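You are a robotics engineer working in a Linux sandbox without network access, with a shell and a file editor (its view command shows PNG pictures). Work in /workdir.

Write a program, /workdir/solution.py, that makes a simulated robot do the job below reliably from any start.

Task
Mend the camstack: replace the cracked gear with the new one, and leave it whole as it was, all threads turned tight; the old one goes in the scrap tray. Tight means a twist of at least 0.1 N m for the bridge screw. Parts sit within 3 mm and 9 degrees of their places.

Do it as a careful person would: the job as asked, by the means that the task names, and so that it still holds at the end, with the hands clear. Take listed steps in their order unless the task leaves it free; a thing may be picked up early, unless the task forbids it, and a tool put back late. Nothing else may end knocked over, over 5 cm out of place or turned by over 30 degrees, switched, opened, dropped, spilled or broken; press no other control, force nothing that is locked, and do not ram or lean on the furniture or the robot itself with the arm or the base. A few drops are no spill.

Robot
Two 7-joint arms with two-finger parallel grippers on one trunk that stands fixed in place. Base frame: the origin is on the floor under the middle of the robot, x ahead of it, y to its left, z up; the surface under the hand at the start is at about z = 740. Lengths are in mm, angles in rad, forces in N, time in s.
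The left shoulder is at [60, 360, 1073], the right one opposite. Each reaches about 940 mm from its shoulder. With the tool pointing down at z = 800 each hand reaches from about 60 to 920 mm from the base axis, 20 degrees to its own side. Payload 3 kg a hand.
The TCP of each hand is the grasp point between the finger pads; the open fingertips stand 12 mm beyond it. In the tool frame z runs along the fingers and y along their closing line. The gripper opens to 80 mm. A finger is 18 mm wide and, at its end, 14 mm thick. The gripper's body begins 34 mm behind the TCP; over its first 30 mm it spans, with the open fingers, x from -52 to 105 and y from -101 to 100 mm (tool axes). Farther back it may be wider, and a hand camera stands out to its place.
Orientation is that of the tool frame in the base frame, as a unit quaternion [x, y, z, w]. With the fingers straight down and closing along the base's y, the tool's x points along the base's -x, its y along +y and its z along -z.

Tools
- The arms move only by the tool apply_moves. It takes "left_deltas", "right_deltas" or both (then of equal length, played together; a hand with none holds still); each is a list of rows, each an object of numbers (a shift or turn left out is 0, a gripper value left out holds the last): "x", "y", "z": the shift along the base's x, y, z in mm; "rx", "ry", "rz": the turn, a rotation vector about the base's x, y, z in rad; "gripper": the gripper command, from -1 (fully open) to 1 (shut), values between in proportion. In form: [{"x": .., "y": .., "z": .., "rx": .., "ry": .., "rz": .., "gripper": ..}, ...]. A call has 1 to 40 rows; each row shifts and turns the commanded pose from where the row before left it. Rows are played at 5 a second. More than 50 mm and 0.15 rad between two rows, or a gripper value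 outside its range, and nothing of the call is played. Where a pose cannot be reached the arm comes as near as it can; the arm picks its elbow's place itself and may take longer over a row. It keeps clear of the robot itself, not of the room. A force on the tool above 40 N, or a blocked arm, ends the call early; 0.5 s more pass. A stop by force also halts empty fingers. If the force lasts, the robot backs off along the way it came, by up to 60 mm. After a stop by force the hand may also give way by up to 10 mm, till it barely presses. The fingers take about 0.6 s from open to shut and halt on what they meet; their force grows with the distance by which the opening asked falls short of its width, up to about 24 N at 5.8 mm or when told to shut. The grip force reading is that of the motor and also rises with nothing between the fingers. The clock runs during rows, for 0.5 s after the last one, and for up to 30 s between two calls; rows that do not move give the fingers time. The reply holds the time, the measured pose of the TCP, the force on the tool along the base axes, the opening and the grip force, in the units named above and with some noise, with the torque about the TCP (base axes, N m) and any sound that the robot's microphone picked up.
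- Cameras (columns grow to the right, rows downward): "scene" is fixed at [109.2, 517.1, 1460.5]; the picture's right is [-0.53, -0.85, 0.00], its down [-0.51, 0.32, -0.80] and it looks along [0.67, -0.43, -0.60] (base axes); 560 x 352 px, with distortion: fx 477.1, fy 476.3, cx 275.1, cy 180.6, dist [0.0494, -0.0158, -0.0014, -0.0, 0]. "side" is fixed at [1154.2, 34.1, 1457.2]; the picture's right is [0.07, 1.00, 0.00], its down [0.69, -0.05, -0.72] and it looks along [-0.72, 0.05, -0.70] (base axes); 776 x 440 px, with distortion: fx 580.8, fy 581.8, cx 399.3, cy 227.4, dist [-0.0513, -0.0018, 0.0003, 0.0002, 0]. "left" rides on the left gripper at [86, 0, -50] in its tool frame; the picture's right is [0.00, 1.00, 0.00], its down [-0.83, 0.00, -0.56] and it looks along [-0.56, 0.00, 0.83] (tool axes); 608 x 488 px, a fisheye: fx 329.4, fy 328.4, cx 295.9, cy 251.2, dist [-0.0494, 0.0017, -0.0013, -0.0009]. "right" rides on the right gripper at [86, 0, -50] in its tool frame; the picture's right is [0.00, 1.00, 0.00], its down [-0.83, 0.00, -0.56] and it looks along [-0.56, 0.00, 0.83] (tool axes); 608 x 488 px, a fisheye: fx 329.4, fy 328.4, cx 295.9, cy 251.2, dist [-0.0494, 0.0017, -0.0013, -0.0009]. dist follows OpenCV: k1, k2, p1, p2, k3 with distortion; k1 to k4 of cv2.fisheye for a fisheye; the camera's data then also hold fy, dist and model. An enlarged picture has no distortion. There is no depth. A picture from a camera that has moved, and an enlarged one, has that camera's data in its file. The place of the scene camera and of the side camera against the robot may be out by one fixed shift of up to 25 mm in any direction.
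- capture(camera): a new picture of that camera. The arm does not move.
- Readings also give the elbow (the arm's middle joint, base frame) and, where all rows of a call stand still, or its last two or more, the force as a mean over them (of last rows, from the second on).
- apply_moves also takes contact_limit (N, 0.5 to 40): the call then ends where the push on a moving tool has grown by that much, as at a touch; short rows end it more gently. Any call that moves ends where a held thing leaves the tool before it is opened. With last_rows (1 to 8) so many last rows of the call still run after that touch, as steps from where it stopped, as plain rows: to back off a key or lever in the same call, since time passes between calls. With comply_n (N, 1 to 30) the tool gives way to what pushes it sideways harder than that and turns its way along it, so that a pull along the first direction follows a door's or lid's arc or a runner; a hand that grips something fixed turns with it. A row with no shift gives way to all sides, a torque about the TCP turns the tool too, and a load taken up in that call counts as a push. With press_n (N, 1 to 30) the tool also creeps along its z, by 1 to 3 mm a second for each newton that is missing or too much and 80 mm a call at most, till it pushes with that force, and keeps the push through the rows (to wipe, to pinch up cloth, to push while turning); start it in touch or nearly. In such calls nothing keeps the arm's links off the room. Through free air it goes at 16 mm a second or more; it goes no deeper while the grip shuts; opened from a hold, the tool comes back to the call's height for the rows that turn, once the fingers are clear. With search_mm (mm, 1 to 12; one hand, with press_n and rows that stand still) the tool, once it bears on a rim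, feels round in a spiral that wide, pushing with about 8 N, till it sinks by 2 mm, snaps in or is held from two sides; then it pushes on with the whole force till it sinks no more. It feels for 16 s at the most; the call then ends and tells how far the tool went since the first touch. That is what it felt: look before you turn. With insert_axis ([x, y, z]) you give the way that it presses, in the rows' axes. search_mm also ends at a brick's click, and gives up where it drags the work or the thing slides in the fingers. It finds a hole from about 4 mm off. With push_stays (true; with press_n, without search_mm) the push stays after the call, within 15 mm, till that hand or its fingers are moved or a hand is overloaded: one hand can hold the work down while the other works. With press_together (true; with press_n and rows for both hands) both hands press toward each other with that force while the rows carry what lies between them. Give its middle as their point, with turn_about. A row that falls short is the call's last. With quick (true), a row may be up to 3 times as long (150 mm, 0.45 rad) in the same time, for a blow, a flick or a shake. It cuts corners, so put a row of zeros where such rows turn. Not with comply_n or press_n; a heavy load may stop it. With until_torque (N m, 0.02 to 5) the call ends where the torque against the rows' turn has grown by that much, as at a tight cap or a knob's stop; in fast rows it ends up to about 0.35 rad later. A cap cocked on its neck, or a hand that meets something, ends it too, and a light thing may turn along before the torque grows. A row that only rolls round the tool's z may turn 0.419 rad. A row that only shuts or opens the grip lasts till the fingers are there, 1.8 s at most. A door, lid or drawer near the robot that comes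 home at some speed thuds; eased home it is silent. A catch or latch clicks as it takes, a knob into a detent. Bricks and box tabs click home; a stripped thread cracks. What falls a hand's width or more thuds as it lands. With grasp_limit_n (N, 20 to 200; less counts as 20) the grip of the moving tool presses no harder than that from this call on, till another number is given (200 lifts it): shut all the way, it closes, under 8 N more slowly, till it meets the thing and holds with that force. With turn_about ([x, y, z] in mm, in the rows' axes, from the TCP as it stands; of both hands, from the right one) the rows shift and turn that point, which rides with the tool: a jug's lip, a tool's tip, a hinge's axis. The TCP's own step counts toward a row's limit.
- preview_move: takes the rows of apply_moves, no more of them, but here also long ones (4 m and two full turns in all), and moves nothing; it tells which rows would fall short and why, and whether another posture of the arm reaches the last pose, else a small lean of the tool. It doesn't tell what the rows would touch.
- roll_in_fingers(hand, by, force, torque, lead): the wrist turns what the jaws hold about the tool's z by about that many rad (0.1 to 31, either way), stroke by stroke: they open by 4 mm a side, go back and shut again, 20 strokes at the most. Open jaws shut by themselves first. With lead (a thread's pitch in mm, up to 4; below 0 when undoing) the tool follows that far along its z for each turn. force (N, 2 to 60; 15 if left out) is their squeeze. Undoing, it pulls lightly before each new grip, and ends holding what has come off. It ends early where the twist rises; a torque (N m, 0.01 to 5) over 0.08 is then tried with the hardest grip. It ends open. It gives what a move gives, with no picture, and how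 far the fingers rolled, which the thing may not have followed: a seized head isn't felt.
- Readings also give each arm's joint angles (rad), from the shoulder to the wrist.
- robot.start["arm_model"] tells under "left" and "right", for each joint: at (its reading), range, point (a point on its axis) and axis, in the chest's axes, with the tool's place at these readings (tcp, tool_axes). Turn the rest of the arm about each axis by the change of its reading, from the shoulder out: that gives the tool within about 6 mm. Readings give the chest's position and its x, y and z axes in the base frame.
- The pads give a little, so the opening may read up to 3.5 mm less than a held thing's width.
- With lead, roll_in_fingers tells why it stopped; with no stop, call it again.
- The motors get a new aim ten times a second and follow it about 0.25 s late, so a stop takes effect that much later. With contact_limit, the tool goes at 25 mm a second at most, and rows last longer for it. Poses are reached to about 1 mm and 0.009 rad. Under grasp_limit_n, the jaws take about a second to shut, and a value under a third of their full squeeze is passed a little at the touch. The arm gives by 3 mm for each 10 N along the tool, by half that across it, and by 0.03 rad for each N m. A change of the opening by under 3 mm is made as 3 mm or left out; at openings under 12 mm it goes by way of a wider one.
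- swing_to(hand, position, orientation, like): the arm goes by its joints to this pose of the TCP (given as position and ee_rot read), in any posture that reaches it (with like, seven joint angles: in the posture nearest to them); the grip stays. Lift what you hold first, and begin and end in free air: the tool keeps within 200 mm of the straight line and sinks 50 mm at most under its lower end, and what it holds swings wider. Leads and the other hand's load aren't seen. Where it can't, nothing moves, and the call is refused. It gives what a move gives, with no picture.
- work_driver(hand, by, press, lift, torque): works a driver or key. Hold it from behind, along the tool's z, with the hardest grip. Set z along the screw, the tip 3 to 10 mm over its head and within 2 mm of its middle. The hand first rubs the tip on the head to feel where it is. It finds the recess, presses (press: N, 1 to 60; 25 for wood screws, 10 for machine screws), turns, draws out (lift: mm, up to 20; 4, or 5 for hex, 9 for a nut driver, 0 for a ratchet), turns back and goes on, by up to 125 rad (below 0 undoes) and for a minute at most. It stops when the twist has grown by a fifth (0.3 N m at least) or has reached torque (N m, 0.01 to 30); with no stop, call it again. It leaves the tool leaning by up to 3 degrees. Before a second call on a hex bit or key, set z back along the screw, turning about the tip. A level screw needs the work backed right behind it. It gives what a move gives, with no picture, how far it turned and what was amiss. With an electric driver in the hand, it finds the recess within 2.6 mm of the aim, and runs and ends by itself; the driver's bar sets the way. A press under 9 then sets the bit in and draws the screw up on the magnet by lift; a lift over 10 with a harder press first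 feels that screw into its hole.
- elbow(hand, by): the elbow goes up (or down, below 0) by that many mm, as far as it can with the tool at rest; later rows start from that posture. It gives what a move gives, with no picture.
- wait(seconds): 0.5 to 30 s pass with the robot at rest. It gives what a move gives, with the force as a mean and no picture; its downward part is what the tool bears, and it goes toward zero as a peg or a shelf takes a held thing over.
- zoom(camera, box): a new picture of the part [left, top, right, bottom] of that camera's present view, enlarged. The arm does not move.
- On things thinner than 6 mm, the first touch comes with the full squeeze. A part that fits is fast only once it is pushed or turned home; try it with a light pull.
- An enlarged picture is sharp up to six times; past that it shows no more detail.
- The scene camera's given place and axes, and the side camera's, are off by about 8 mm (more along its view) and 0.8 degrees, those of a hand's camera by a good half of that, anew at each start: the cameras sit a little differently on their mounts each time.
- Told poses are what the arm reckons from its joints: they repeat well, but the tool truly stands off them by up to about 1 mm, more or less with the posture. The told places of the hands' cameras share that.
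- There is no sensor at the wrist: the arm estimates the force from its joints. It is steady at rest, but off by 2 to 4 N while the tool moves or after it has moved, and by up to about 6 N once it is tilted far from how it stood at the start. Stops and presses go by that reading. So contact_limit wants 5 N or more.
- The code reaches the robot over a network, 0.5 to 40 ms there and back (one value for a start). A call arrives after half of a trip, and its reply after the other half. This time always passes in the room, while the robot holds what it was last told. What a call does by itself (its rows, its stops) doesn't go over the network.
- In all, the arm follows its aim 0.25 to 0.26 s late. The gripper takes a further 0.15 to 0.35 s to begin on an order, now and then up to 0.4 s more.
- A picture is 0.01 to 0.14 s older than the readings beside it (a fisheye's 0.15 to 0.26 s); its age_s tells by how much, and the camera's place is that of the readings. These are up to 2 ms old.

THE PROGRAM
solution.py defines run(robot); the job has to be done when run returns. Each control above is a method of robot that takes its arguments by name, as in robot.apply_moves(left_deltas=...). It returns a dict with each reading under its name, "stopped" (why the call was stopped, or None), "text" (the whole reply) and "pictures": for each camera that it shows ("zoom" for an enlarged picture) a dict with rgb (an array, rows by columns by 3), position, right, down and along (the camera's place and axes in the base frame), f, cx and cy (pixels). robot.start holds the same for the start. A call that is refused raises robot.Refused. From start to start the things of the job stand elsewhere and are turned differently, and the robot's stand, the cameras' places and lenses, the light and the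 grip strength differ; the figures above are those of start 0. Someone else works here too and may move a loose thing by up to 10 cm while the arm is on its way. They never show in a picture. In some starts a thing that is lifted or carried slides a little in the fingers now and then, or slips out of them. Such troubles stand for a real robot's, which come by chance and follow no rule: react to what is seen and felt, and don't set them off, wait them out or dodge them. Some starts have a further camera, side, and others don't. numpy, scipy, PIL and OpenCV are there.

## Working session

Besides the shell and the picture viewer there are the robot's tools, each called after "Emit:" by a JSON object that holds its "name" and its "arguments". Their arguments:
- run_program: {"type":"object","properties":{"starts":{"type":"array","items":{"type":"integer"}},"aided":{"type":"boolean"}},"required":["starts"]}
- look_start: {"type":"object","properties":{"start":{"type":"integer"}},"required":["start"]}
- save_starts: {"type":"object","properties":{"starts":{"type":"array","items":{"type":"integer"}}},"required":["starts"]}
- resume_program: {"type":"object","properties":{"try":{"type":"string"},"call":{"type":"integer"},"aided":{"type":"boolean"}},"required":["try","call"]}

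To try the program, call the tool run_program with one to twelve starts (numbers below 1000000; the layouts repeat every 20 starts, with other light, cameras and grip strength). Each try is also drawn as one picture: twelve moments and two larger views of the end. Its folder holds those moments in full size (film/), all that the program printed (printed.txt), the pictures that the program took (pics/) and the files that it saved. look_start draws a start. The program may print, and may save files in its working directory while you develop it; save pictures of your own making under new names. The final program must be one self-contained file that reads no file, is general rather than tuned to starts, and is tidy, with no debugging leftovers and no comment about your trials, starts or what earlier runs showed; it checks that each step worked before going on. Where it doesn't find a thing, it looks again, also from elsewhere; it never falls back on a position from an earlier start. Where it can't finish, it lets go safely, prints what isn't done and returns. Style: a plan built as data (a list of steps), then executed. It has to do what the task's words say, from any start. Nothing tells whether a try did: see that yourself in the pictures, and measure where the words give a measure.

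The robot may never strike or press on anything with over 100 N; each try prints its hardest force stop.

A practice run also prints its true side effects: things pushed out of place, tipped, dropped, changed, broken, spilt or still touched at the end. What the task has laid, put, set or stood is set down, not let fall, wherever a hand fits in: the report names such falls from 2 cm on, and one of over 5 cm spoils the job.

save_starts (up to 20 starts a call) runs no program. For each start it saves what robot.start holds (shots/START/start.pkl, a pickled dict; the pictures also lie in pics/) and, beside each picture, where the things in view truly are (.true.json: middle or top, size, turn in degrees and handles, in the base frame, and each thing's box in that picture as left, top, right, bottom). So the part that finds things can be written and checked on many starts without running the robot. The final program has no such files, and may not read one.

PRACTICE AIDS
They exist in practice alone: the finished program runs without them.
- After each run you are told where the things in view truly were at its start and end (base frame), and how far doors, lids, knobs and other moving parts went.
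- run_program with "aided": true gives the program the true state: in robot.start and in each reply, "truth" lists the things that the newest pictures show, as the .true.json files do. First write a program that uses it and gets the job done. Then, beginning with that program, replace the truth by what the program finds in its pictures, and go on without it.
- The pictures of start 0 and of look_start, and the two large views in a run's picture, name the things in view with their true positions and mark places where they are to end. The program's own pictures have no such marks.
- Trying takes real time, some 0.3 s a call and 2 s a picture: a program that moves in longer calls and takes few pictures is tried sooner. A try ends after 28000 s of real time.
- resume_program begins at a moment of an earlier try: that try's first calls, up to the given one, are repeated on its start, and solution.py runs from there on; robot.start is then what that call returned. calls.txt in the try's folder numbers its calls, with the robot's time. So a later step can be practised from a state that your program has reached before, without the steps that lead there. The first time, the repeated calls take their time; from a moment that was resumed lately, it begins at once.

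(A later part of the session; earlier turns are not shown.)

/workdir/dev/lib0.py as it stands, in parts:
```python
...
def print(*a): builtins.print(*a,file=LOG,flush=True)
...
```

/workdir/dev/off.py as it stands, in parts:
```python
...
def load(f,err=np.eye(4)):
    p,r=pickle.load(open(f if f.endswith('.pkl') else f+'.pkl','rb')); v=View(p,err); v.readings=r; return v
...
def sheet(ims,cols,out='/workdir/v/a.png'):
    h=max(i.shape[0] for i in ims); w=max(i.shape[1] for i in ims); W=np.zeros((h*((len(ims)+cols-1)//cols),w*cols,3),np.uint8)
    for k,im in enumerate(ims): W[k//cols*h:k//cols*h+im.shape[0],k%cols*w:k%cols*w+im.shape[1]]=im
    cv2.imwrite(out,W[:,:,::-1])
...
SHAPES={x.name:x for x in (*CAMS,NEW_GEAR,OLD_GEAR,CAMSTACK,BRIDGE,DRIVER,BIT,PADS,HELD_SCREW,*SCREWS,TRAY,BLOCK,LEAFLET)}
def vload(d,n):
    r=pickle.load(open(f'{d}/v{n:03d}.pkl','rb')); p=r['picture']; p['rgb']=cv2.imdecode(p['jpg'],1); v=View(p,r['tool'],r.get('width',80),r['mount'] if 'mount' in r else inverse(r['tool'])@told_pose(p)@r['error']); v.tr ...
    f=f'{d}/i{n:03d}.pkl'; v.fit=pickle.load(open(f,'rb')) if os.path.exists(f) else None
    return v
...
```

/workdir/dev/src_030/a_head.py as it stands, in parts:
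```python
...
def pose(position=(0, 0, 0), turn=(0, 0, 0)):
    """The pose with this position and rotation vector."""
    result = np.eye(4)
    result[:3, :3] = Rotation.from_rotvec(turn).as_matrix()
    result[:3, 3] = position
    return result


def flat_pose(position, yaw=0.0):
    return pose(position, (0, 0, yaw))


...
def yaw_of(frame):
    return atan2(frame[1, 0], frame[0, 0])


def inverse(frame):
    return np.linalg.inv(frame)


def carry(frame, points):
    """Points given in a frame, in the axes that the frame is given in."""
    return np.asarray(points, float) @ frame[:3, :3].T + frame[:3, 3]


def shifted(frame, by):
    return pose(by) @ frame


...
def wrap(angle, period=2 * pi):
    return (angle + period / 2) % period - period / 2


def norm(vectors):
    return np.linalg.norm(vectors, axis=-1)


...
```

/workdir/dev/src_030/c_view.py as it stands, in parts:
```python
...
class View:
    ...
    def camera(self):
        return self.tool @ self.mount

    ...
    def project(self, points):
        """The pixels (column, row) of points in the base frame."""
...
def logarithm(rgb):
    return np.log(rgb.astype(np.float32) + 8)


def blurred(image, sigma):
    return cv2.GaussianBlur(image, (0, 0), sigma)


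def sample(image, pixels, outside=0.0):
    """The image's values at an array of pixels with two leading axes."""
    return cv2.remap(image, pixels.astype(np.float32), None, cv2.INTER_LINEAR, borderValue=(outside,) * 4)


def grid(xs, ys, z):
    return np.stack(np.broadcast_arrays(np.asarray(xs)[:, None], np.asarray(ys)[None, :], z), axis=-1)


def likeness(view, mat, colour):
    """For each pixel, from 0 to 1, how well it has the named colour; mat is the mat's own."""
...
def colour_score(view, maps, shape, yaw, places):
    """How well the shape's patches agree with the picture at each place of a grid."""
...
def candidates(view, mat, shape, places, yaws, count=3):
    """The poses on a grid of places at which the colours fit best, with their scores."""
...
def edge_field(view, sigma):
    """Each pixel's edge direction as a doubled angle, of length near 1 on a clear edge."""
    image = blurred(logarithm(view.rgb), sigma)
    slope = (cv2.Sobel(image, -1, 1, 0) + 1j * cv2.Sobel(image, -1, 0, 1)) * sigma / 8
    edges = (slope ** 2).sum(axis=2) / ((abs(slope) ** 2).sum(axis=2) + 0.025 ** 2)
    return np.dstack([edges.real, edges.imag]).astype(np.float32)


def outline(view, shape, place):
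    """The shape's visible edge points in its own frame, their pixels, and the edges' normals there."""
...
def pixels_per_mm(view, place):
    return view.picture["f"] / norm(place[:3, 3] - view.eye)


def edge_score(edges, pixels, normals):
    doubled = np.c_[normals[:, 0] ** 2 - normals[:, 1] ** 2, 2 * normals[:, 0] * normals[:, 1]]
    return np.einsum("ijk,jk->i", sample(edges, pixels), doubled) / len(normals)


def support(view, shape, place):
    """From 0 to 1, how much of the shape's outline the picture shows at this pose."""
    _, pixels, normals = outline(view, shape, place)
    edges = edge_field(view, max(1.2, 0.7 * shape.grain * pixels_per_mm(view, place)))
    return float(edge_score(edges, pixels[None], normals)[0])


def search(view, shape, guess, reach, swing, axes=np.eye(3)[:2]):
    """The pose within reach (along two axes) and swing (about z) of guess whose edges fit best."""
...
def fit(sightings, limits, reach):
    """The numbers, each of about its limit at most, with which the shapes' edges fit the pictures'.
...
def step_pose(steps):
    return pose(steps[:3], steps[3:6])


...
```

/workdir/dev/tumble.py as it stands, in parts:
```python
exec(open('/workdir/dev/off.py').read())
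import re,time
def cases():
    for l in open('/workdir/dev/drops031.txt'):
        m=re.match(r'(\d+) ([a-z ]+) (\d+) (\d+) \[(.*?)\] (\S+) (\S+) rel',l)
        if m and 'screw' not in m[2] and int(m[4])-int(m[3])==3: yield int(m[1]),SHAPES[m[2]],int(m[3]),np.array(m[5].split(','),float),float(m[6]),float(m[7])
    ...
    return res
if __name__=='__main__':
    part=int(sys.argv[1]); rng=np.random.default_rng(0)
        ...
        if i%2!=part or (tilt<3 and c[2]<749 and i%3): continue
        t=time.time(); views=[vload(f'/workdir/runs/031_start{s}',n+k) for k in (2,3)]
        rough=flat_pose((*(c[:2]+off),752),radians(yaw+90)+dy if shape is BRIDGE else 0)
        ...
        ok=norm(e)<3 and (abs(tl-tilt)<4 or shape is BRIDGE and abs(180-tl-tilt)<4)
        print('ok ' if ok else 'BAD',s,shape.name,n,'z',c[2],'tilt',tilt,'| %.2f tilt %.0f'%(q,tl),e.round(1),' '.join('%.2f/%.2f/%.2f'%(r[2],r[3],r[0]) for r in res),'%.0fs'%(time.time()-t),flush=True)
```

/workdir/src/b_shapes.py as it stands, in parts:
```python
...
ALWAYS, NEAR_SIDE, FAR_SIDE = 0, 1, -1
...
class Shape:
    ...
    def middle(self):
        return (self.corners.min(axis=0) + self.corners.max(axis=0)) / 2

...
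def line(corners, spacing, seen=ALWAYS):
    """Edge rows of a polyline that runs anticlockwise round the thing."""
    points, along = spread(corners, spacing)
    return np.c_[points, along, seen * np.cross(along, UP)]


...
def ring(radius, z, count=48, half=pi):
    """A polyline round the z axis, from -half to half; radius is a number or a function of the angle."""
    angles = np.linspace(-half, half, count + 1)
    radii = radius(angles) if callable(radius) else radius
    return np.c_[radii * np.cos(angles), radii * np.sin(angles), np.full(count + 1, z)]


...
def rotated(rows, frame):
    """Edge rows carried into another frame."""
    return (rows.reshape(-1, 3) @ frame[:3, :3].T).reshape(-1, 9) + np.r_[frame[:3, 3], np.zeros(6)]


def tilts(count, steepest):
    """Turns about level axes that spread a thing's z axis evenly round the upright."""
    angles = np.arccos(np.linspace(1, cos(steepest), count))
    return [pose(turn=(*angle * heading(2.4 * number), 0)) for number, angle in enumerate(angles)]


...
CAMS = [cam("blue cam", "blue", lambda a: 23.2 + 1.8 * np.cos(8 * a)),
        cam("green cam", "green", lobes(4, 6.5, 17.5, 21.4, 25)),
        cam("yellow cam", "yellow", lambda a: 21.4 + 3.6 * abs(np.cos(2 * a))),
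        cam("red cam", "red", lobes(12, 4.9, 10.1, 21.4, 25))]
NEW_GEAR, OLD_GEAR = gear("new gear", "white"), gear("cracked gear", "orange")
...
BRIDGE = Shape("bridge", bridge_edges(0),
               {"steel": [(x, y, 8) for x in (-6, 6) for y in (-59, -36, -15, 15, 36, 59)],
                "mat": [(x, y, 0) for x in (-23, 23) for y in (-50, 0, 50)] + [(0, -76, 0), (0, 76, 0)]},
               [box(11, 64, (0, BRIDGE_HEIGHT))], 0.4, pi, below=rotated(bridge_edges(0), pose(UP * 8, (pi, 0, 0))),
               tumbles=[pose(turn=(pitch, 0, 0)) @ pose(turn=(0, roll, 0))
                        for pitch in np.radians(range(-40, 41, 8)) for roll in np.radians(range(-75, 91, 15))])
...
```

View /workdir/v/a.png

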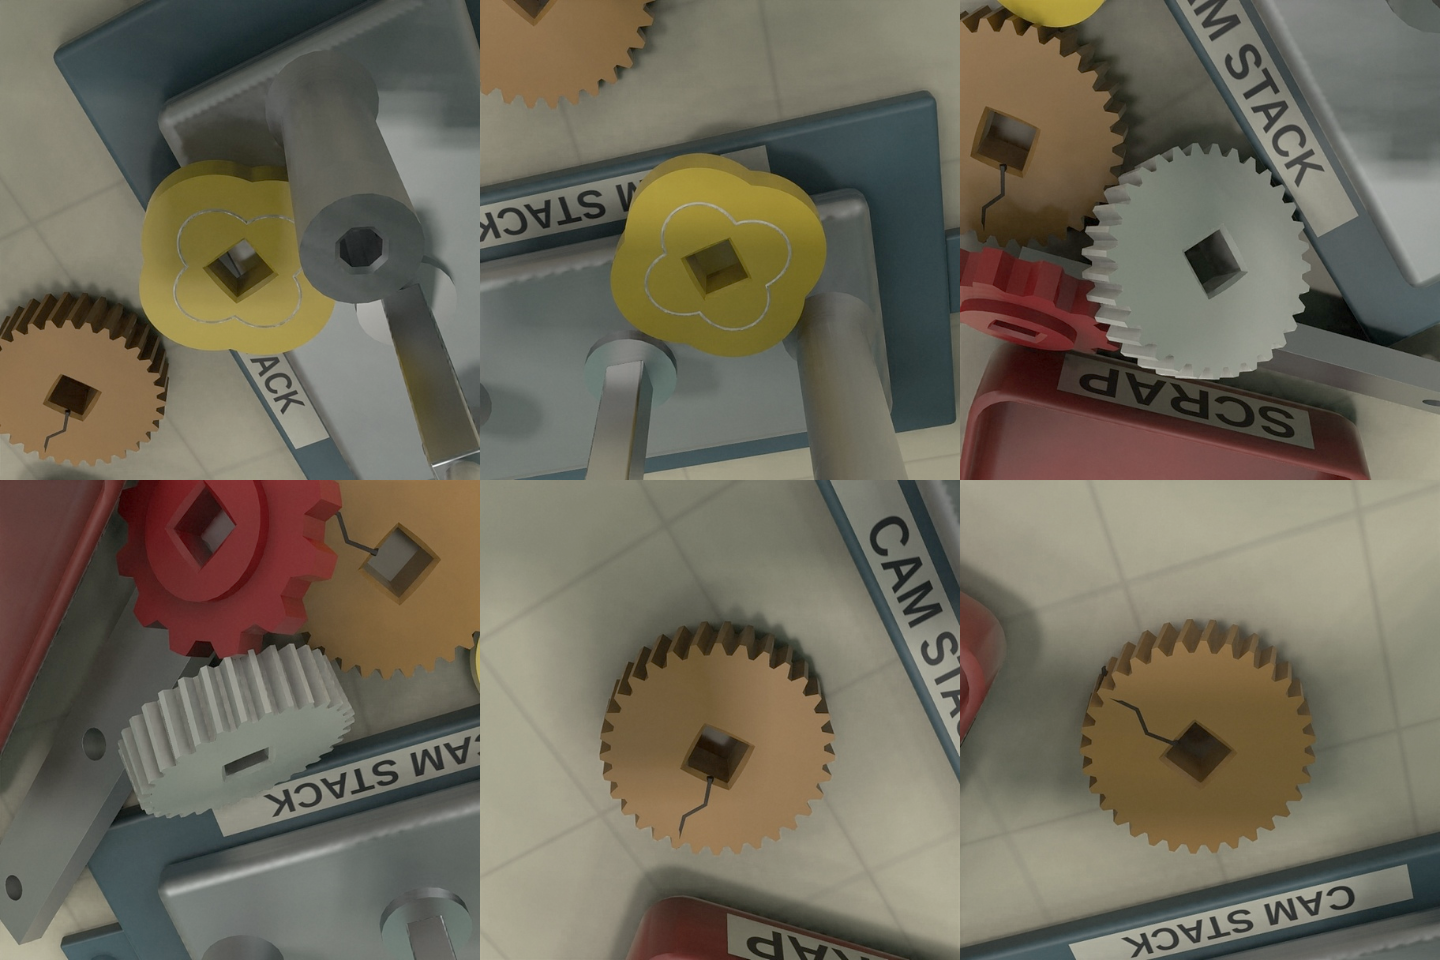

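```bash
cd /workdir
cat > dev/tumble2.py <<'E'
exec(open('/workdir/dev/off.py').read())
import re,time
def cases():
    for l in open('/workdir/dev/drops031.txt'):
        m=re.match(r'(\d+) ([a-z ]+) (\d+) (\d+) \[(.*?)\] (\S+) (\S+) rel',l)
        if m and 'screw' not in m[2] and int(m[4])-int(m[3])==3: yield int(m[1]),SHAPES[m[2]],int(m[3]),np.array(m[5].split(','),float),float(m[6]),float(m[7])
def blank(shape):
    h=2*shape.middle[2]; r,lo,hi=(24.8,0,14) if h>12 else (23.4,1.5,9.5)
    e=np.vstack([line(ring(r,hi),2.5),line(ring(r,lo),4,NEAR_SIDE)])
    return replace(shape,edges=e,below=rotated(e,shape.flip),grain=1.0,tumbles=tilts(100,pi/2))
FREE=(20,20,20,.3,.3,.3)
def refine2(views,shape,g,reach,free=FREE): return g@step_pose(fit(lambda s:[(v,shape,g@step_pose(s)) for v in views],free,reach))
def rough_poses(views,shape,guesses,cell=2.5):
    steps=np.arange(-8,9)*cell
    shifts=np.array([s for s in product(steps,steps,steps[2:-2]) if norm(s)<=9*cell])
    centre=carry(guesses[0],shape.middle)
    fields=[(v,edge_field(v,0.6*cell*pixels_per_mm(v,guesses[0])),(v.project(centre+shifts)-v.project(centre)).astype(np.float32)[:,None]) for v in views]
    out=[]
    for g in guesses:
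        sc=0
        for v,e,off in fields:
            _,px,nr=outline(v,shape,g); k=ceil(len(px)/100)
            sc=sc+edge_score(e,px[::k].astype(np.float32)+off,nr[::k].astype(np.float32))
        out.append((sc.max()/2,shifted(g,shifts[sc.argmax()])))
    return sorted(out,key=lambda b:-b[0])
def examine(views,shape,rough,K=4):
    res=[]
    if shape is BRIDGE:
        gs=[rough@flat_pose((0,0,0),y)@t@pose(-shape.middle) for t in shape.tumbles for y in np.arange(-.2,.21,.05)]
        for sc,g in rough_poses(views,shape,gs)[:K]:
            g=refine2(views,shape,g,8); res.append((np.mean([support(v,shape,g) for v in views]),g,sc))
        return res
    b=blank(shape)
    for sc,g in rough_poses(views,b,[rough@t@pose(-shape.middle) for t in b.tumbles])[:K]:
        g=refine2(views,b,g,4,(20,20,20,.3,.3,0))
        for h in (g,g@shape.flip):
          for v in views:
            k=search(v,shape,h,3,pi/4,v.camera[:3,:2].T)
            k=refine2([v],shape,k,5); k=refine2(views,shape,k,7)
            res.append((np.mean([support(v,shape,k) for v in views]),k,sc))
    return res
if __name__=='__main__':
    part=int(sys.argv[1]); rng=np.random.default_rng(0)
    for i,(s,shape,n,c,yaw,tilt) in enumerate(cases()):
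        off=rng.uniform(-9,9,2); dy=rng.uniform(-.12,.12)
        if i%2!=part or (tilt<3 and c[2]<749 and i%3 and n!=60): continue
        t=time.time(); views=[vload(f'/workdir/runs/031_start{s}',n+k) for k in (2,3)]
        rough=flat_pose((*(c[:2]+off),758 if c[2]<780 else c[2]+6),radians(yaw+90)+dy if shape is BRIDGE else 0)
        res=examine(views,shape,rough); q,g,sc=max(res,key=lambda r:r[0])
        e=carry(g,shape.middle)-c; tl=np.degrees(np.arccos(g[2,2])); 
        ok=norm(e)<4 and (abs(tl-tilt)<4 or shape is BRIDGE and abs(180-tl-tilt)<4)
        print('ok ' if ok else 'BAD',s,shape.name,n,'z',c[2],'tilt',tilt,'| %.2f tilt %.0f'%(q,tl),e.round(1),'c%.2f'%res[0][2],' '.join('%.0f'%(100*r[0]) for r in res),'%.0fs'%(time.time()-t),flush=True)
E
export OMP_NUM_THREADS=1 OPENBLAS_NUM_THREADS=1; (timeout 560 python3 dev/tumble2.py 0 > /tmp/t0.txt 2>&1 &  timeout 560 python3 dev/tumble2.py 1 > /tmp/t1.txt 2>&1; wait); cat /tmp/t0.txt /tmp/t1.txt
```

```text
ok  0 yellow cam 59 z 746.0 tilt 180.0 | 0.74 tilt 179 [0.4 0.3 0.4] c0.89 50 66 74 74 50 50 74 74 49 68 74 74 50 56 74 74 9s
ok  0 red cam 69 z 748.0 tilt 13.0 | 0.72 tilt 13 [-0.   0.1  1.1] c0.60 32 72 17 16 57 72 9 21 32 72 17 17 31 32 15 13 10s
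ok  0 cracked gear 89 z 758.0 tilt 0.0 | 0.59 tilt 1 [0.  0.1 1. ] c0.67 59 59 58 58 59 59 58 54 59 59 58 58 59 29 34 19 10s
ok  11 cracked gear 90 z 751.0 tilt 0.0 | 0.46 tilt 0 [0.5 0.5 0.4] c0.80 44 45 44 45 44 46 44 45 44 28 44 29 44 45 44 45 11s
ok  12 blue cam 73 z 750.0 tilt 18.0 | 0.80 tilt 18 [-0.2 -0.1  0.9] c0.68 40 38 18 29 43 46 37 29 52 80 38 37 80 80 44 44 9s
ok  12 cracked gear 83 z 747.0 tilt 0.0 | 0.67 tilt 0 [0.4 0.  2.2] c0.88 67 67 67 67 67 67 54 67 67 67 67 67 20 49 23 24 10s
ok  13 red cam 87 z 753.0 tilt 26.0 | 0.49 tilt 23 [ 1.2 -1.1 -2.2] c0.57 10 33 3 13 11 13 18 15 29 45 15 15 10 49 5 15 9s
ok  13 bridge 98 z 754.0 tilt 171.0 | 0.78 tilt 9 [-0.  -1.4 -1. ] c0.74 78 78 78 78 12s
ok  15 red cam 75 z 753.0 tilt 180.0 | 0.67 tilt 179 [-0.7 -0.8  3.5] c0.67 51 37 56 65 51 44 67 65 52 37 67 65 32 37 67 65 12s
ok  15 green cam 85 z 760.0 tilt 60.0 | 0.53 tilt 60 [-1.6 -1.9 -0.2] c0.53 53 37 38 25 18 19 19 15 53 30 40 25 7 9 11 11 10s
ok  15 blue cam 95 z 750.0 tilt 17.0 | 0.85 tilt 18 [ 0.5 -0.8  2.1] c0.75 81 85 42 40 85 85 46 39 85 85 46 44 85 85 45 42 9s
ok  17 green cam 57 z 746.0 tilt 0.0 | 0.84 tilt 1 [0.1 0.3 0.8] c0.66 84 84 44 26 84 22 21 22 84 40 32 32 84 59 37 28 9s
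ok  17 bridge 73 z 756.0 tilt 175.0 | 0.82 tilt 4 [ 0.  -0.2  0.5] c0.72 82 78 77 82 12s
ok  2 green cam 74 z 754.0 tilt 0.0 | 0.61 tilt 1 [-0.5  1.4  0.7] c0.63 56 61 22 21 33 50 30 26 38 29 19 24 31 61 28 21 9s
ok  3 yellow cam 76 z 750.0 tilt 170.0 | 0.72 tilt 171 [-0.1  0.3  1.2] c0.79 66 37 72 72 51 39 72 72 56 66 72 72 66 37 72 72 10s
ok  3 red cam 86 z 746.0 tilt 0.0 | 0.72 tilt 0 [0.4 0.1 0.3] c0.75 72 72 35 35 72 72 26 11 72 72 35 35 72 26 26 17 11s
ok  3 red cam 96 z 752.0 tilt 165.0 | 0.57 tilt 164 [0.5 0.1 0.6] c0.61 33 29 55 23 30 30 52 33 19 20 35 57 17 16 27 26 10s
ok  4 blue cam 65 z 745.0 tilt 180.0 | 0.85 tilt 180 [0.3 1.  1.4] c0.80 52 75 85 85 42 34 60 85 75 75 85 85 53 75 85 85 9s
ok  4 yellow cam 75 z 750.0 tilt 169.0 | 0.83 tilt 170 [0.3 0.1 1. ] c0.84 54 71 83 83 54 71 83 83 54 71 83 83 69 71 83 83 9s
ok  6 bridge 84 z 744.0 tilt 180.0 | 0.76 tilt 1 [-0.2  0.6  2. ] c0.72 75 75 76 75 12s
ok  6 cracked gear 96 z 757.0 tilt 25.0 | 0.70 tilt 25 [-0.3  0.   2.5] c0.73 70 70 68 68 70 70 68 68 15 26 7 25 8 20 10 22 11s
ok  9 yellow cam 64 z 784.0 tilt 0.0 | 0.64 tilt 1 [-0.2  1.2  1. ] c0.67 63 63 40 40 64 63 40 31 16 37 19 29 33 40 34 33 9s
ok  9 red cam 74 z 757.0 tilt 0.0 | 0.78 tilt 1 [-0.2  1.   1.1] c0.60 12 17 8 11 78 78 21 11 13 17 8 4 78 78 16 36 9s
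ok  0 green cam 74 z 746.0 tilt 180.0 | 0.80 tilt 179 [0.7 0.6 0.1] c0.83 37 30 80 80 66 66 80 80 66 66 80 80 66 30 80 80 9s
ok  0 bridge 84 z 751.0 tilt 174.0 | 0.83 tilt 7 [-0.6 -0.3  1.1] c0.73 83 83 83 83 12s
ok  11 bridge 64 z 751.0 tilt 10.0 | 0.82 tilt 10 [-0.   0.7  0.7] c0.67 82 82 82 82 12s
ok  11 cracked gear 74 z 747.0 tilt 0.0 | 0.76 tilt 0 [ 0.2  0.4 -0.3] c0.86 76 76 69 74 64 76 74 74 25 12 29 14 75 76 74 74 10s
ok  11 blue cam 85 z 748.0 tilt 9.0 | 0.85 tilt 9 [-0.5  0.8  0.3] c0.63 84 84 45 46 84 84 38 40 84 85 39 39 84 84 46 46 9s
ok  12 red cam 58 z 745.0 tilt 180.0 | 0.73 tilt 179 [-0.5 -0.7  1.9] c0.78 59 59 73 73 60 59 73 73 44 59 73 73 40 60 73 73 9s
ok  12 new gear 68 z 747.0 tilt 0.0 | 0.79 tilt 0 [-0.5 -0.2  0.9] c0.70 79 79 78 78 79 79 72 78 79 79 78 78 19 36 15 78 10s
ok  12 yellow cam 78 z 762.0 tilt 90.0 | 0.68 tilt 90 [ 0.  -1.2  1.2] c0.63 26 27 30 23 42 40 38 32 37 40 68 41 12 16 12 15 9s
ok  13 yellow cam 69 z 746.0 tilt 0.0 | 0.85 tilt 1 [-0.1 -0.5  0.1] c0.83 57 85 49 44 81 85 49 48 85 85 49 49 54 85 49 48 11s
ok  13 yellow cam 92 z 746.0 tilt 180.0 | 0.67 tilt 179 [0.6 0.7 0.1] c0.91 50 57 65 67 50 46 65 67 50 46 65 67 50 47 65 67 9s
ok  15 cracked gear 60 z 747.0 tilt 0.0 | 0.62 tilt 0 [-0.4 -0.4  2.4] c0.91 42 62 60 61 42 62 40 61 42 62 40 61 42 62 40 61 10s
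ok  15 yellow cam 70 z 766.0 tilt 0.0 | 0.75 tilt 2 [-0.2 -0.7  1.6] c0.67 29 41 28 35 66 41 42 44 63 41 42 41 60 75 38 42 9s
BAD 15 bridge 90 z 750.0 tilt 138.0 | 0.51 tilt 66 [10.6  9.7  7.2] c0.63 51 51 44 46 12s
BAD 15 new gear 100 z 763.0 tilt 135.0 | 0.17 tilt 38 [-2.4 -1.7  0.8] c0.71 10 8 11 9 17 11 15 15 14 7 14 7 13 15 13 14 11s
ok  17 blue cam 62 z 745.0 tilt 180.0 | 0.83 tilt 179 [ 0.4 -0.4  2.1] c0.84 52 73 83 83 50 73 83 83 73 73 83 83 46 41 83 83 10s
ok  17 new gear 78 z 755.0 tilt 19.0 | 0.68 tilt 19 [0.7 0.1 1.2] c0.72 59 44 60 22 22 31 22 34 68 68 66 62 68 68 66 67 11s
ok  2 red cam 69 z 745.0 tilt 180.0 | 0.57 tilt 177 [0.5 0.  1.9] c0.74 47 47 55 55 48 47 55 55 11 18 14 57 30 38 55 52 10s
ok  3 green cam 71 z 748.0 tilt 9.0 | 0.80 tilt 9 [-0.1  0.3  0.5] c0.66 56 33 23 28 80 80 39 23 31 36 22 27 35 32 25 19 9s
ok  3 blue cam 81 z 745.0 tilt 180.0 | 0.79 tilt 180 [ 0.3 -0.1  1.9] c0.80 68 68 79 79 68 68 79 79 45 34 79 79 68 68 79 79 9s
ok  3 bridge 91 z 750.0 tilt 10.0 | 0.87 tilt 10 [-0.2 -0.2  1.3] c0.71 87 87 87 87 12s
ok  4 bridge 60 z 744.0 tilt 0.0 | 0.78 tilt 1 [-0.   0.3  1.5] c0.74 78 78 78 78 12s
ok  4 red cam 70 z 750.0 tilt 169.0 | 0.78 tilt 169 [ 0.  -0.4  1.5] c0.58 38 21 78 36 40 70 78 78 20 21 29 27 70 70 78 78 9s
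ok  4 cracked gear 80 z 747.0 tilt 180.0 | 0.69 tilt 179 [0.7 0.1 0.8] c0.86 67 67 68 68 67 62 68 68 67 23 68 23 67 67 69 68 10s
ok  6 yellow cam 68 z 746.0 tilt 180.0 | 0.73 tilt 179 [ 0.6 -0.3  0.9] c0.85 64 64 73 73 49 61 73 73 64 64 73 73 51 63 73 73 9s
ok  6 green cam 91 z 749.0 tilt 13.0 | 0.81 tilt 13 [-0.1  0.3  1. ] c0.67 81 50 33 32 80 80 42 34 81 81 35 35 80 77 40 35 9s
ok  9 green cam 59 z 746.0 tilt 0.0 | 0.83 tilt 0 [0.2 1.4 0.8] c0.80 83 83 37 18 82 83 36 18 83 82 41 42 82 82 41 42 8s
```

```bash
cd /workdir; cat > /tmp/b.py <<'E'
exec(open('/workdir/dev/off.py').read())
import re,time
part=int(sys.argv[1])
spots=grid(np.arange(330,1010,5),np.arange(-500,540,5),740+6)
for i,l in enumerate(open('/workdir/dev/drops031.txt')):
    m=re.match(r'(\d+) ([a-z ]+) (\d+) (\d+) \[(.*?)\] (\S+) (\S+) rel',l)
    if not m or 'screw' in m[2] or i%2!=part: continue
    s,shape,n,c,yaw,tilt=int(m[1]),SHAPES[m[2]],int(m[3]),np.array(m[5].split(','),float),float(m[6]),float(m[7])
    v=vload(f'/workdir/runs/031_start{s}',n)
    mat=np.nanmedian(sample(logarithm(v.rgb),v.project(grid(np.arange(470,820,5),np.arange(-300,300,5),740)),np.nan),axis=(0,1))
    count=int(shape.period/2/shape.yaw_step)
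    C=candidates(v,mat,shape,spots,np.arange(-count,count+1)*shape.yaw_step,4)
    d=[norm(g[:2,3]-c[:2]) for _,g in C]; k=int(np.argmin(d))
    print('ok ' if d[k]<18 and k==0 else '...' if d[k]<18 else 'BAD',s,shape.name,n,c,tilt,'rank',k,'d %.0f'%d[k],*(['dy %.2f'%wrap(yaw_of(C[k][1])-radians(yaw+90),pi)] if shape is BRIDGE else []),' '.join('%.2f'%q for q,_ in C),flush=True)
E
export OMP_NUM_THREADS=1 OPENBLAS_NUM_THREADS=1; (timeout 560 python3 /tmp/b.py 0 > /tmp/t0.txt 2>&1 &  timeout 560 python3 /tmp/b.py 1 > /tmp/t1.txt 2>&1; wait); cat /tmp/t0.txt /tmp/t1.txt | sort -k3,4 | cut -c1-110
```

```text
ok  0 blue cam 64 [535. 151. 746.] 0.0 rank 0 d 4 0.67 0.24 0.17 0.16
ok  11 blue cam 80 [545. 142. 746.] 0.0 rank 0 d 3 0.77 0.15 0.14 0.13
ok  11 blue cam 85 [611.  45. 748.] 9.0 rank 0 d 5 0.60 0.18 0.18 0.14
ok  12 blue cam 73 [667.  32. 750.] 18.0 rank 0 d 4 0.67 0.23 0.19 0.10
ok  13 blue cam 74 [499.  49. 746.] 0.0 rank 0 d 6 0.72 0.16 0.14 0.14
ok  15 blue cam 65 [688. 280. 746.] 0.0 rank 0 d 6 0.56 0.17 0.14 0.14
ok  15 blue cam 95 [588. 223. 750.] 17.0 rank 0 d 3 0.79 0.20 0.18 0.17
ok  17 blue cam 62 [568. 260. 745.] 180.0 rank 0 d 2 0.75 0.20 0.19 0.16
ok  3 blue cam 81 [545. -25. 745.] 180.0 rank 0 d 5 0.74 0.26 0.20 0.16
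ok  4 blue cam 65 [682. 357. 745.] 180.0 rank 0 d 10 0.53 0.17 0.15 0.13
ok  2 bridge 59 [687. 163. 744.] 0.0 rank 0 d 3 dy -0.05 0.81 0.68 0.61 0.60
ok  4 bridge 60 [554. 165. 744.] 0.0 rank 0 d 1 dy -0.03 0.83 0.66 0.61 0.60
ok  11 bridge 64 [665. 378. 751.] 10.0 rank 0 d 3 dy -0.01 0.68 0.63 0.61 0.58
ok  13 bridge 64 [576.  61. 744.] 0.0 rank 0 d 4 dy 0.04 0.86 0.69 0.69 0.61
ok  3 bridge 66 [570. 111. 744.] 0.0 rank 0 d 1 dy -0.05 0.81 0.65 0.62 0.56
ok  9 bridge 69 [663.  62. 744.] 0.0 rank 0 d 4 dy -0.03 0.73 0.61 0.59 0.59
ok  17 bridge 73 [545.  93. 756.] 175.0 rank 0 d 3 dy 0.11 0.65 0.59 0.57 0.56
ok  2 bridge 79 [626. -48. 744.] 0.0 rank 0 d 8 dy -0.06 0.86 0.69 0.64 0.60
ok  0 bridge 84 [501. 116. 751.] 174.0 rank 0 d 1 dy 0.04 0.72 0.61 0.61 0.59
ok  6 bridge 84 [569. -17. 744.] 180.0 rank 0 d 2 dy 0.06 0.75 0.65 0.63 0.60
BAD 4 bridge 86 [680. 100. 827.] 0.0 rank 3 d 18 dy 1.51 0.65 0.61 0.58 0.58
BAD 15 bridge 90 [656.  38. 750.] 138.0 rank 1 d 79 dy 0.30 0.58 0.58 0.57 0.56
BAD 3 bridge 91 [613.  49. 750.] 10.0 rank 3 d 217 dy -0.01 0.58 0.57 0.56 0.55
ok  13 bridge 98 [539. -23. 754.] 171.0 rank 0 d 7 dy 0.04 0.76 0.63 0.61 0.59
... 0 cracked gear 89 [564. 128. 758.] 0.0 rank 2 d 9 0.54 0.51 0.50 0.25
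... 11 cracked gear 74 [616. 315. 747.] 0.0 rank 1 d 8 0.45 0.42 0.40 0.21
... 13 cracked gear 79 [ 898. -114.  766.] 90.0 rank 2 d 9 0.61 0.52 0.45 0.31
... 6 cracked gear 63 [595. 269. 747.] 0.0 rank 1 d 1 0.52 0.43 0.42 0.22
... 6 cracked gear 96 [624. -56. 757.] 25.0 rank 2 d 11 0.54 0.45 0.40 0.26
BAD 11 cracked gear 90 [556. -75. 751.] 0.0 rank 2 d 19 0.48 0.42 0.26 0.23
BAD 4 cracked gear 80 [415.  99. 747.] 180.0 rank 2 d 27 0.54 0.50 0.32 0.23
ok  0 cracked gear 79 [467. 155. 747.] 0.0 rank 0 d 3 0.84 0.53 0.41 0.28
ok  12 cracked gear 63 [482. 205. 747.] 0.0 rank 0 d 3 0.84 0.60 0.50 0.27
ok  12 cracked gear 83 [483.  46. 747.] 0.0 rank 0 d 4 0.79 0.60 0.56 0.24
ok  15 cracked gear 60 [636. 105. 747.] 0.0 rank 0 d 1 0.62 0.59 0.56 0.23
BAD 6 green cam 73 [390.  57. 746.] 0.0 rank 0 d 26 0.30 0.12 0.10 0.04
ok  0 green cam 74 [597. 208. 746.] 180.0 rank 0 d 3 0.59 0.20 0.13 0.13
ok  13 green cam 82 [549.   3. 746.] 0.0 rank 0 d 3 0.52 0.22 0.18 0.10
ok  15 green cam 85 [610.  79. 760.] 60.0 rank 0 d 5 0.24 0.11 0.09 0.09
ok  17 green cam 57 [461.  61. 746.] 0.0 rank 0 d 6 0.65 0.18 0.15 0.13
ok  2 green cam 74 [675. 127. 754.] 0.0 rank 0 d 3 0.50 0.17 0.13 0.13
ok  3 green cam 71 [600.  61. 748.] 9.0 rank 0 d 5 0.45 0.15 0.12 0.11
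ok  6 green cam 91 [609.  51. 749.] 13.0 rank 0 d 6 0.63 0.20 0.16 0.13
ok  9 green cam 59 [631. 196. 746.] 0.0 rank 0 d 4 0.64 0.15 0.15 0.13
... 17 new gear 78 [458.  65. 755.] 19.0 rank 3 d 3 0.71 0.67 0.66 0.65
BAD 15 new gear 100 [659.  71. 763.] 135.0 rank 2 d 255 0.74 0.66 0.66 0.66
ok  12 new gear 68 [607. 120. 747.] 0.0 rank 0 d 3 0.87 0.75 0.71 0.70
ok  13 new gear 59 [651.  65. 747.] 0.0 rank 0 d 5 0.81 0.75 0.71 0.70
ok  15 new gear 80 [630. 200. 747.] 0.0 rank 0 d 0 0.84 0.73 0.68 0.65
... 13 red cam 87 [675.  37. 753.] 26.0 rank 1 d 5 0.56 0.53 0.47 0.46
... 3 red cam 96 [593. -21. 752.] 165.0 rank 3 d 3 0.51 0.50 0.48 0.40
ok  0 red cam 69 [568. 114. 748.] 13.0 rank 0 d 3 0.63 0.57 0.50 0.48
ok  12 red cam 58 [544. 106. 745.] 180.0 rank 0 d 4 0.81 0.55 0.53 0.44
ok  15 red cam 75 [559. 190. 753.] 180.0 rank 0 d 1 0.82 0.63 0.59 0.53
ok  2 red cam 69 [585. -11. 745.] 180.0 rank 0 d 6 0.84 0.58 0.53 0.47
ok  3 red cam 86 [494. 117. 746.] 0.0 rank 0 d 3 0.76 0.51 0.51 0.50
ok  4 red cam 70 [506. 114. 750.] 169.0 rank 0 d 4 0.65 0.59 0.56 0.48
ok  6 red cam 78 [499.  86. 746.] 0.0 rank 0 d 4 0.65 0.58 0.55 0.46
ok  9 red cam 74 [672. 230. 757.] 0.0 rank 0 d 6 0.74 0.62 0.55 0.52
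BAD 9 yellow cam 64 [730.  50. 784.] 0.0 rank 2 d 22 0.43 0.22 0.22 0.22
ok  0 yellow cam 59 [596. 135. 746.] 180.0 rank 0 d 8 0.79 0.23 0.21 0.18
ok  11 yellow cam 69 [601.  96. 746.] 0.0 rank 0 d 4 0.80 0.25 0.25 0.23
ok  12 yellow cam 78 [566.  75. 762.] 90.0 rank 0 d 16 0.53 0.17 0.14 0.13
ok  13 yellow cam 69 [529. -49. 746.] 0.0 rank 0 d 9 0.79 0.29 0.26 0.25
ok  13 yellow cam 92 [466. 158. 746.] 180.0 rank 0 d 4 0.77 0.16 0.14 0.12
ok  15 yellow cam 70 [700. 130. 766.] 0.0 rank 0 d 10 0.42 0.26 0.23 0.18
ok  3 yellow cam 76 [602. 103. 750.] 170.0 rank 0 d 12 0.45 0.27 0.15 0.15
ok  4 yellow cam 75 [597. 200. 750.] 169.0 rank 0 d 2 0.71 0.25 0.21 0.19
ok  6 yellow cam 68 [596.  11. 746.] 180.0 rank 0 d 7 0.74 0.31 0.28 0.20
```

```bash
cd /workdir; cat > /tmp/b.py <<'E'
exec(open('/workdir/dev/off.py').read())
spots=grid(np.arange(330,1010,5),np.arange(-500,540,5),740+6); ims=[]
for s,shape,n in ((3,BRIDGE,91),(13,BRIDGE,64),(17,NEW_GEAR,78),(6,OLD_GEAR,96),(3,CAMS[3],96),(4,OLD_GEAR,80)):
    v=vload(f'/workdir/runs/031_start{s}',n)
    mat=np.nanmedian(sample(logarithm(v.rgb),v.project(grid(np.arange(470,820,5),np.arange(-300,300,5),740)),np.nan),axis=(0,1))
    count=int(shape.period/2/shape.yaw_step)
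    C=candidates(v,mat,shape,spots,np.arange(-count,count+1)*shape.yaw_step,8)
    im=(255*(v.rgb/255.)**0.75).astype(np.uint8)
    for k,(q,g) in enumerate(C):
        p=v.project(g[:3,3]).astype(int); cv2.circle(im,tuple(map(int,p)),4,(255,0,255),-1); cv2.putText(im,f'{k}:{q:.2f}',tuple(map(int,p+(5,0))),0,0.4,(255,0,255),1)
    cv2.putText(im,shape.name,(3,14),0,0.5,(0,255,255),1); ims.append(im)
sheet(ims,3)
E
python3 /tmp/b.py
```

```text
(no output)
```

View /workdir/v/a.png

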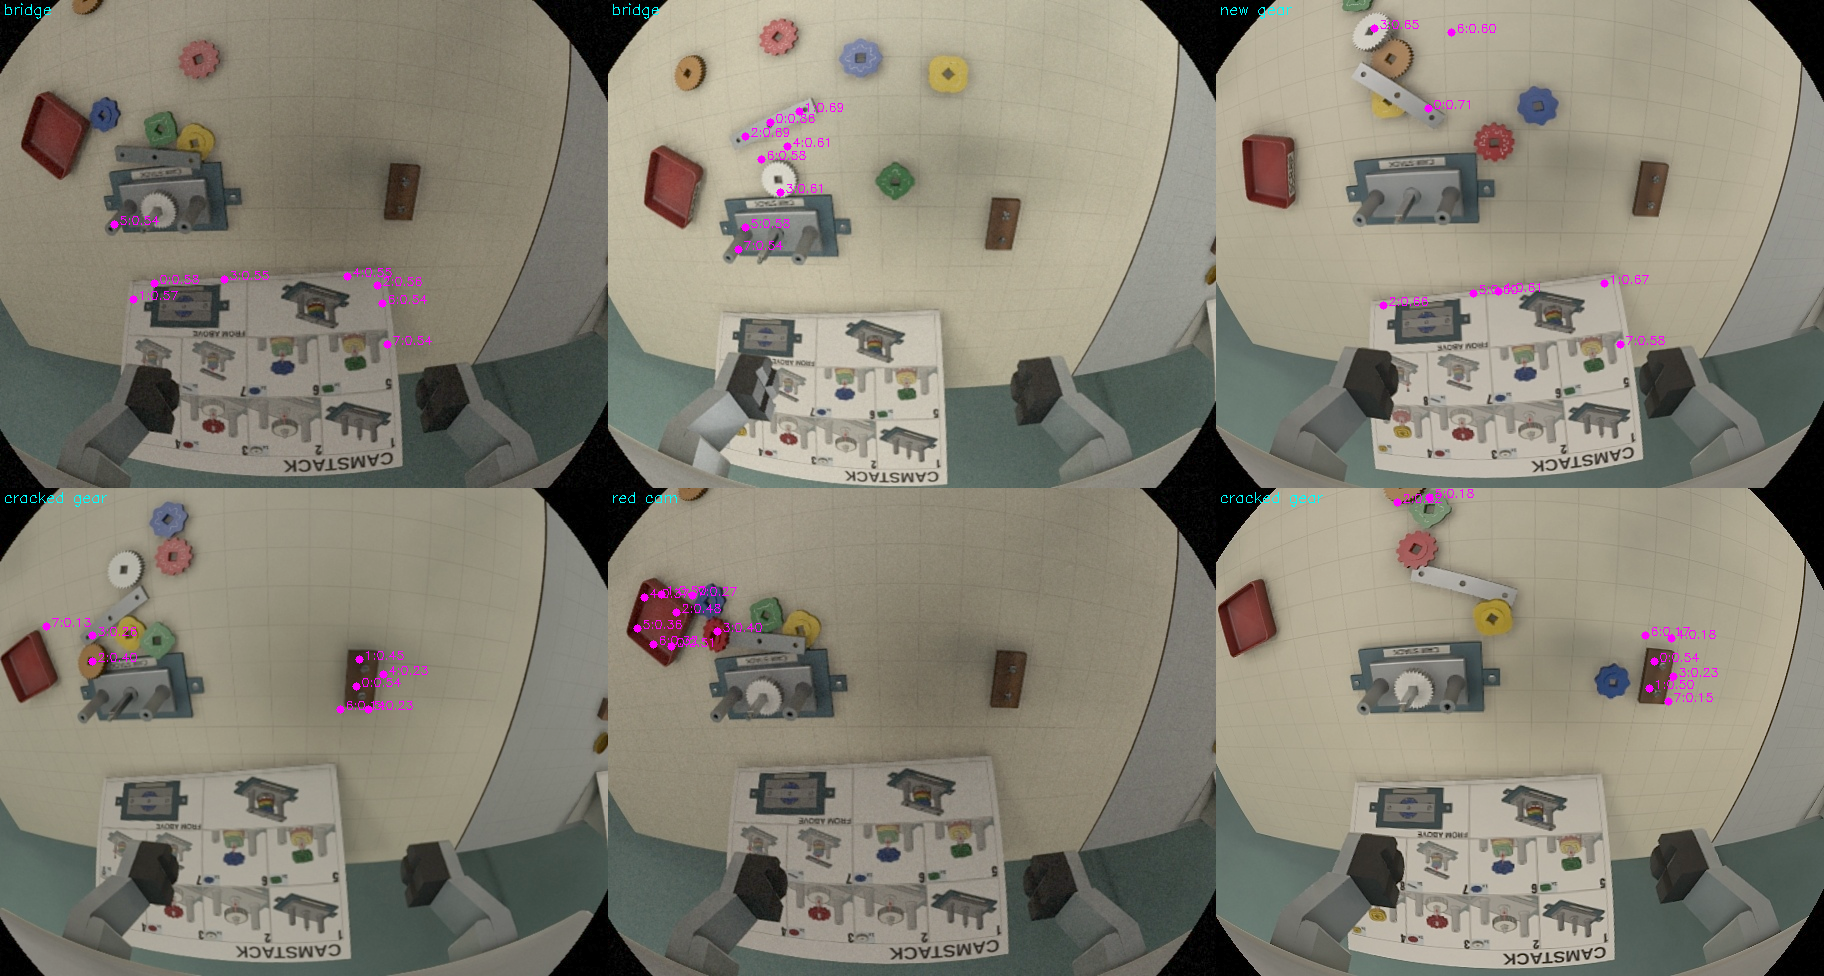

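```bash
cd /workdir; cat > /tmp/b.py <<'E'
exec(open('/workdir/dev/off.py').read())
import re,time
part=int(sys.argv[1])
spots=grid(np.arange(330,1010,5),np.arange(-500,540,5),740+6)
def cand(view,maps,shape,places,yaws,count,mask):
    scores = np.array([blurred(colour_score(view, maps, shape, yaw, places), 0.7) for yaw in yaws])*mask
    found = []
    for _ in range(count):
        turn, i, j = np.unravel_index(scores.argmax(), scores.shape)
        found.append((float(scores[turn, i, j]), flat_pose(places[i, j], yaws[turn]) @ shape.lying))
        scores[:, norm(places - places[i, j]) < 40] = 0
    return found
for i,l in enumerate(open('/workdir/dev/drops031.txt')):
    m=re.match(r'(\d+) ([a-z ]+) (\d+) (\d+) \[(.*?)\] (\S+) (\S+) rel',l)
    if not m or 'screw' in m[2] or i%2!=part: continue
    s,shape,n,c,yaw,tilt=int(m[1]),SHAPES[m[2]],int(m[3]),np.array(m[5].split(','),float),float(m[6]),float(m[7])
    v=vload(f'/workdir/runs/031_start{s}',n); P=pickle.load(open(f'/workdir/runs/031_start{s}/state06.pkl','rb'))['places']
    mat=np.nanmedian(sample(logarithm(v.rgb),v.project(grid(np.arange(470,820,5),np.arange(-300,300,5),740)),np.nan),axis=(0,1))
    count=int(shape.period/2/shape.yaw_step)
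    col=list(shape.patches)[0]; own=likeness(v,mat,col); maps={col:own,'mat':1-own}
    L=inverse(P['leaflet']); loc=carry(L,spots); mask=(loc[...,0]<-10)|(abs(loc[...,1])>260)
    C=cand(v,maps,shape,spots,np.arange(-count,count+1)*shape.yaw_step,5,mask)
    d=[norm(g[:2,3]-c[:2]) for _,g in C]; k=int(np.argmin(d))
    print('ok ' if d[k]<18 and k==0 else '...' if d[k]<18 else 'BAD',s,shape.name,n,c,tilt,'rank',k,'d %.0f'%d[k],*(['dy %.2f'%wrap(yaw_of(C[k][1])-radians(yaw+90),pi)] if shape is BRIDGE else []),' '.join('%.2f'%q for q,_ in C),flush=True)
E
export OMP_NUM_THREADS=1 OPENBLAS_NUM_THREADS=1; (timeout 560 python3 /tmp/b.py 0 > /tmp/t0.txt 2>&1 &  timeout 560 python3 /tmp/b.py 1 > /tmp/t1.txt 2>&1; wait); cat /tmp/t0.txt /tmp/t1.txt | sort -k3,4 | grep -v '^ok .*\(blue\|yellow\)'| cut -c1-110
```

```text
ok  2 bridge 59 [687. 163. 744.] 0.0 rank 0 d 3 dy -0.05 0.88 0.72 0.71 0.70 0.69
ok  4 bridge 60 [554. 165. 744.] 0.0 rank 0 d 1 dy -0.03 0.85 0.71 0.70 0.70 0.70
ok  11 bridge 64 [665. 378. 751.] 10.0 rank 0 d 2 dy -0.01 0.89 0.72 0.71 0.70 0.70
ok  13 bridge 64 [576.  61. 744.] 0.0 rank 0 d 4 dy 0.04 0.86 0.72 0.71 0.70 0.69
ok  3 bridge 66 [570. 111. 744.] 0.0 rank 0 d 1 dy -0.05 0.85 0.70 0.70 0.69 0.68
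ok  9 bridge 69 [663.  62. 744.] 0.0 rank 0 d 4 dy -0.03 0.80 0.75 0.73 0.70 0.68
ok  17 bridge 73 [545.  93. 756.] 175.0 rank 0 d 3 dy 0.11 0.84 0.70 0.69 0.68 0.68
ok  2 bridge 79 [626. -48. 744.] 0.0 rank 0 d 8 dy -0.06 0.86 0.71 0.71 0.70 0.70
ok  0 bridge 84 [501. 116. 751.] 174.0 rank 0 d 1 dy 0.04 0.84 0.79 0.72 0.70 0.70
ok  6 bridge 84 [569. -17. 744.] 180.0 rank 0 d 2 dy 0.06 0.81 0.70 0.70 0.70 0.69
BAD 4 bridge 86 [680. 100. 827.] 0.0 rank 2 d 25 dy 0.15 0.71 0.71 0.70 0.69 0.68
BAD 15 bridge 90 [656.  38. 750.] 138.0 rank 3 d 44 dy -1.40 0.74 0.73 0.67 0.66 0.64
... 3 bridge 91 [613.  49. 750.] 10.0 rank 1 d 4 dy -0.01 0.72 0.71 0.69 0.68 0.66
ok  13 bridge 98 [539. -23. 754.] 171.0 rank 0 d 2 dy -0.13 0.79 0.75 0.73 0.73 0.68
... 11 cracked gear 74 [616. 315. 747.] 0.0 rank 2 d 8 0.64 0.51 0.51 0.25 0.23
... 11 cracked gear 90 [556. -75. 751.] 0.0 rank 1 d 1 0.67 0.61 0.53 0.26 0.24
... 13 cracked gear 79 [ 898. -114.  766.] 90.0 rank 2 d 9 0.72 0.62 0.59 0.40 0.33
... 15 cracked gear 60 [636. 105. 747.] 0.0 rank 1 d 1 0.71 0.68 0.68 0.28 0.28
... 6 cracked gear 63 [595. 269. 747.] 0.0 rank 2 d 6 0.71 0.55 0.51 0.30 0.24
... 6 cracked gear 96 [624. -56. 757.] 25.0 rank 1 d 11 0.70 0.65 0.52 0.39 0.29
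BAD 4 cracked gear 80 [415.  99. 747.] 180.0 rank 2 d 27 0.68 0.60 0.45 0.29 0.25
ok  0 cracked gear 79 [467. 155. 747.] 0.0 rank 0 d 6 0.91 0.66 0.46 0.30 0.26
ok  0 cracked gear 89 [564. 128. 758.] 0.0 rank 0 d 4 0.88 0.66 0.50 0.33 0.29
ok  12 cracked gear 63 [482. 205. 747.] 0.0 rank 0 d 3 0.91 0.73 0.62 0.34 0.26
ok  12 cracked gear 83 [483.  46. 747.] 0.0 rank 0 d 4 0.83 0.74 0.68 0.33 0.28
BAD 6 green cam 73 [390.  57. 746.] 0.0 rank 2 d 23 0.38 0.14 0.12 0.03 0.03
ok  0 green cam 74 [597. 208. 746.] 180.0 rank 0 d 3 0.70 0.21 0.20 0.15 0.13
ok  13 green cam 82 [549.   3. 746.] 0.0 rank 0 d 2 0.77 0.24 0.21 0.16 0.16
ok  15 green cam 85 [610.  79. 760.] 60.0 rank 0 d 5 0.35 0.16 0.14 0.14 0.12
ok  17 green cam 57 [461.  61. 746.] 0.0 rank 0 d 6 0.88 0.23 0.20 0.19 0.15
ok  2 green cam 74 [675. 127. 754.] 0.0 rank 0 d 3 0.77 0.26 0.25 0.24 0.22
ok  3 green cam 71 [600.  61. 748.] 9.0 rank 0 d 1 0.63 0.24 0.21 0.18 0.13
ok  6 green cam 91 [609.  51. 749.] 13.0 rank 0 d 4 0.89 0.25 0.23 0.22 0.19
ok  9 green cam 59 [631. 196. 746.] 0.0 rank 0 d 4 0.74 0.20 0.20 0.16 0.15
ok  12 new gear 68 [607. 120. 747.] 0.0 rank 0 d 2 0.86 0.71 0.69 0.68 0.66
ok  13 new gear 59 [651.  65. 747.] 0.0 rank 0 d 8 0.80 0.67 0.67 0.66 0.63
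ok  15 new gear 100 [659.  71. 763.] 135.0 rank 0 d 8 0.83 0.65 0.63 0.60 0.58
ok  15 new gear 80 [630. 200. 747.] 0.0 rank 0 d 0 0.88 0.68 0.68 0.68 0.63
ok  17 new gear 78 [458.  65. 755.] 19.0 rank 0 d 5 0.81 0.69 0.69 0.69 0.68
... 3 red cam 96 [593. -21. 752.] 165.0 rank 3 d 3 0.74 0.73 0.69 0.62 0.61
ok  0 red cam 69 [568. 114. 748.] 13.0 rank 0 d 3 0.90 0.74 0.68 0.67 0.62
ok  12 red cam 58 [544. 106. 745.] 180.0 rank 0 d 4 0.86 0.73 0.73 0.64 0.63
ok  13 red cam 87 [675.  37. 753.] 26.0 rank 0 d 3 0.94 0.74 0.72 0.67 0.61
ok  15 red cam 75 [559. 190. 753.] 180.0 rank 0 d 1 0.89 0.75 0.72 0.68 0.66
ok  2 red cam 69 [585. -11. 745.] 180.0 rank 0 d 6 0.91 0.73 0.69 0.67 0.64
ok  3 red cam 86 [494. 117. 746.] 0.0 rank 0 d 3 0.81 0.74 0.72 0.70 0.63
ok  4 red cam 70 [506. 114. 750.] 169.0 rank 0 d 1 0.86 0.74 0.72 0.64 0.62
ok  6 red cam 78 [499.  86. 746.] 0.0 rank 0 d 4 0.85 0.75 0.70 0.67 0.66
ok  9 red cam 74 [672. 230. 757.] 0.0 rank 0 d 5 0.89 0.75 0.70 0.68 0.61
BAD 9 yellow cam 64 [730.  50. 784.] 0.0 rank 1 d 22 0.93 0.42 0.35 0.34 0.28
```

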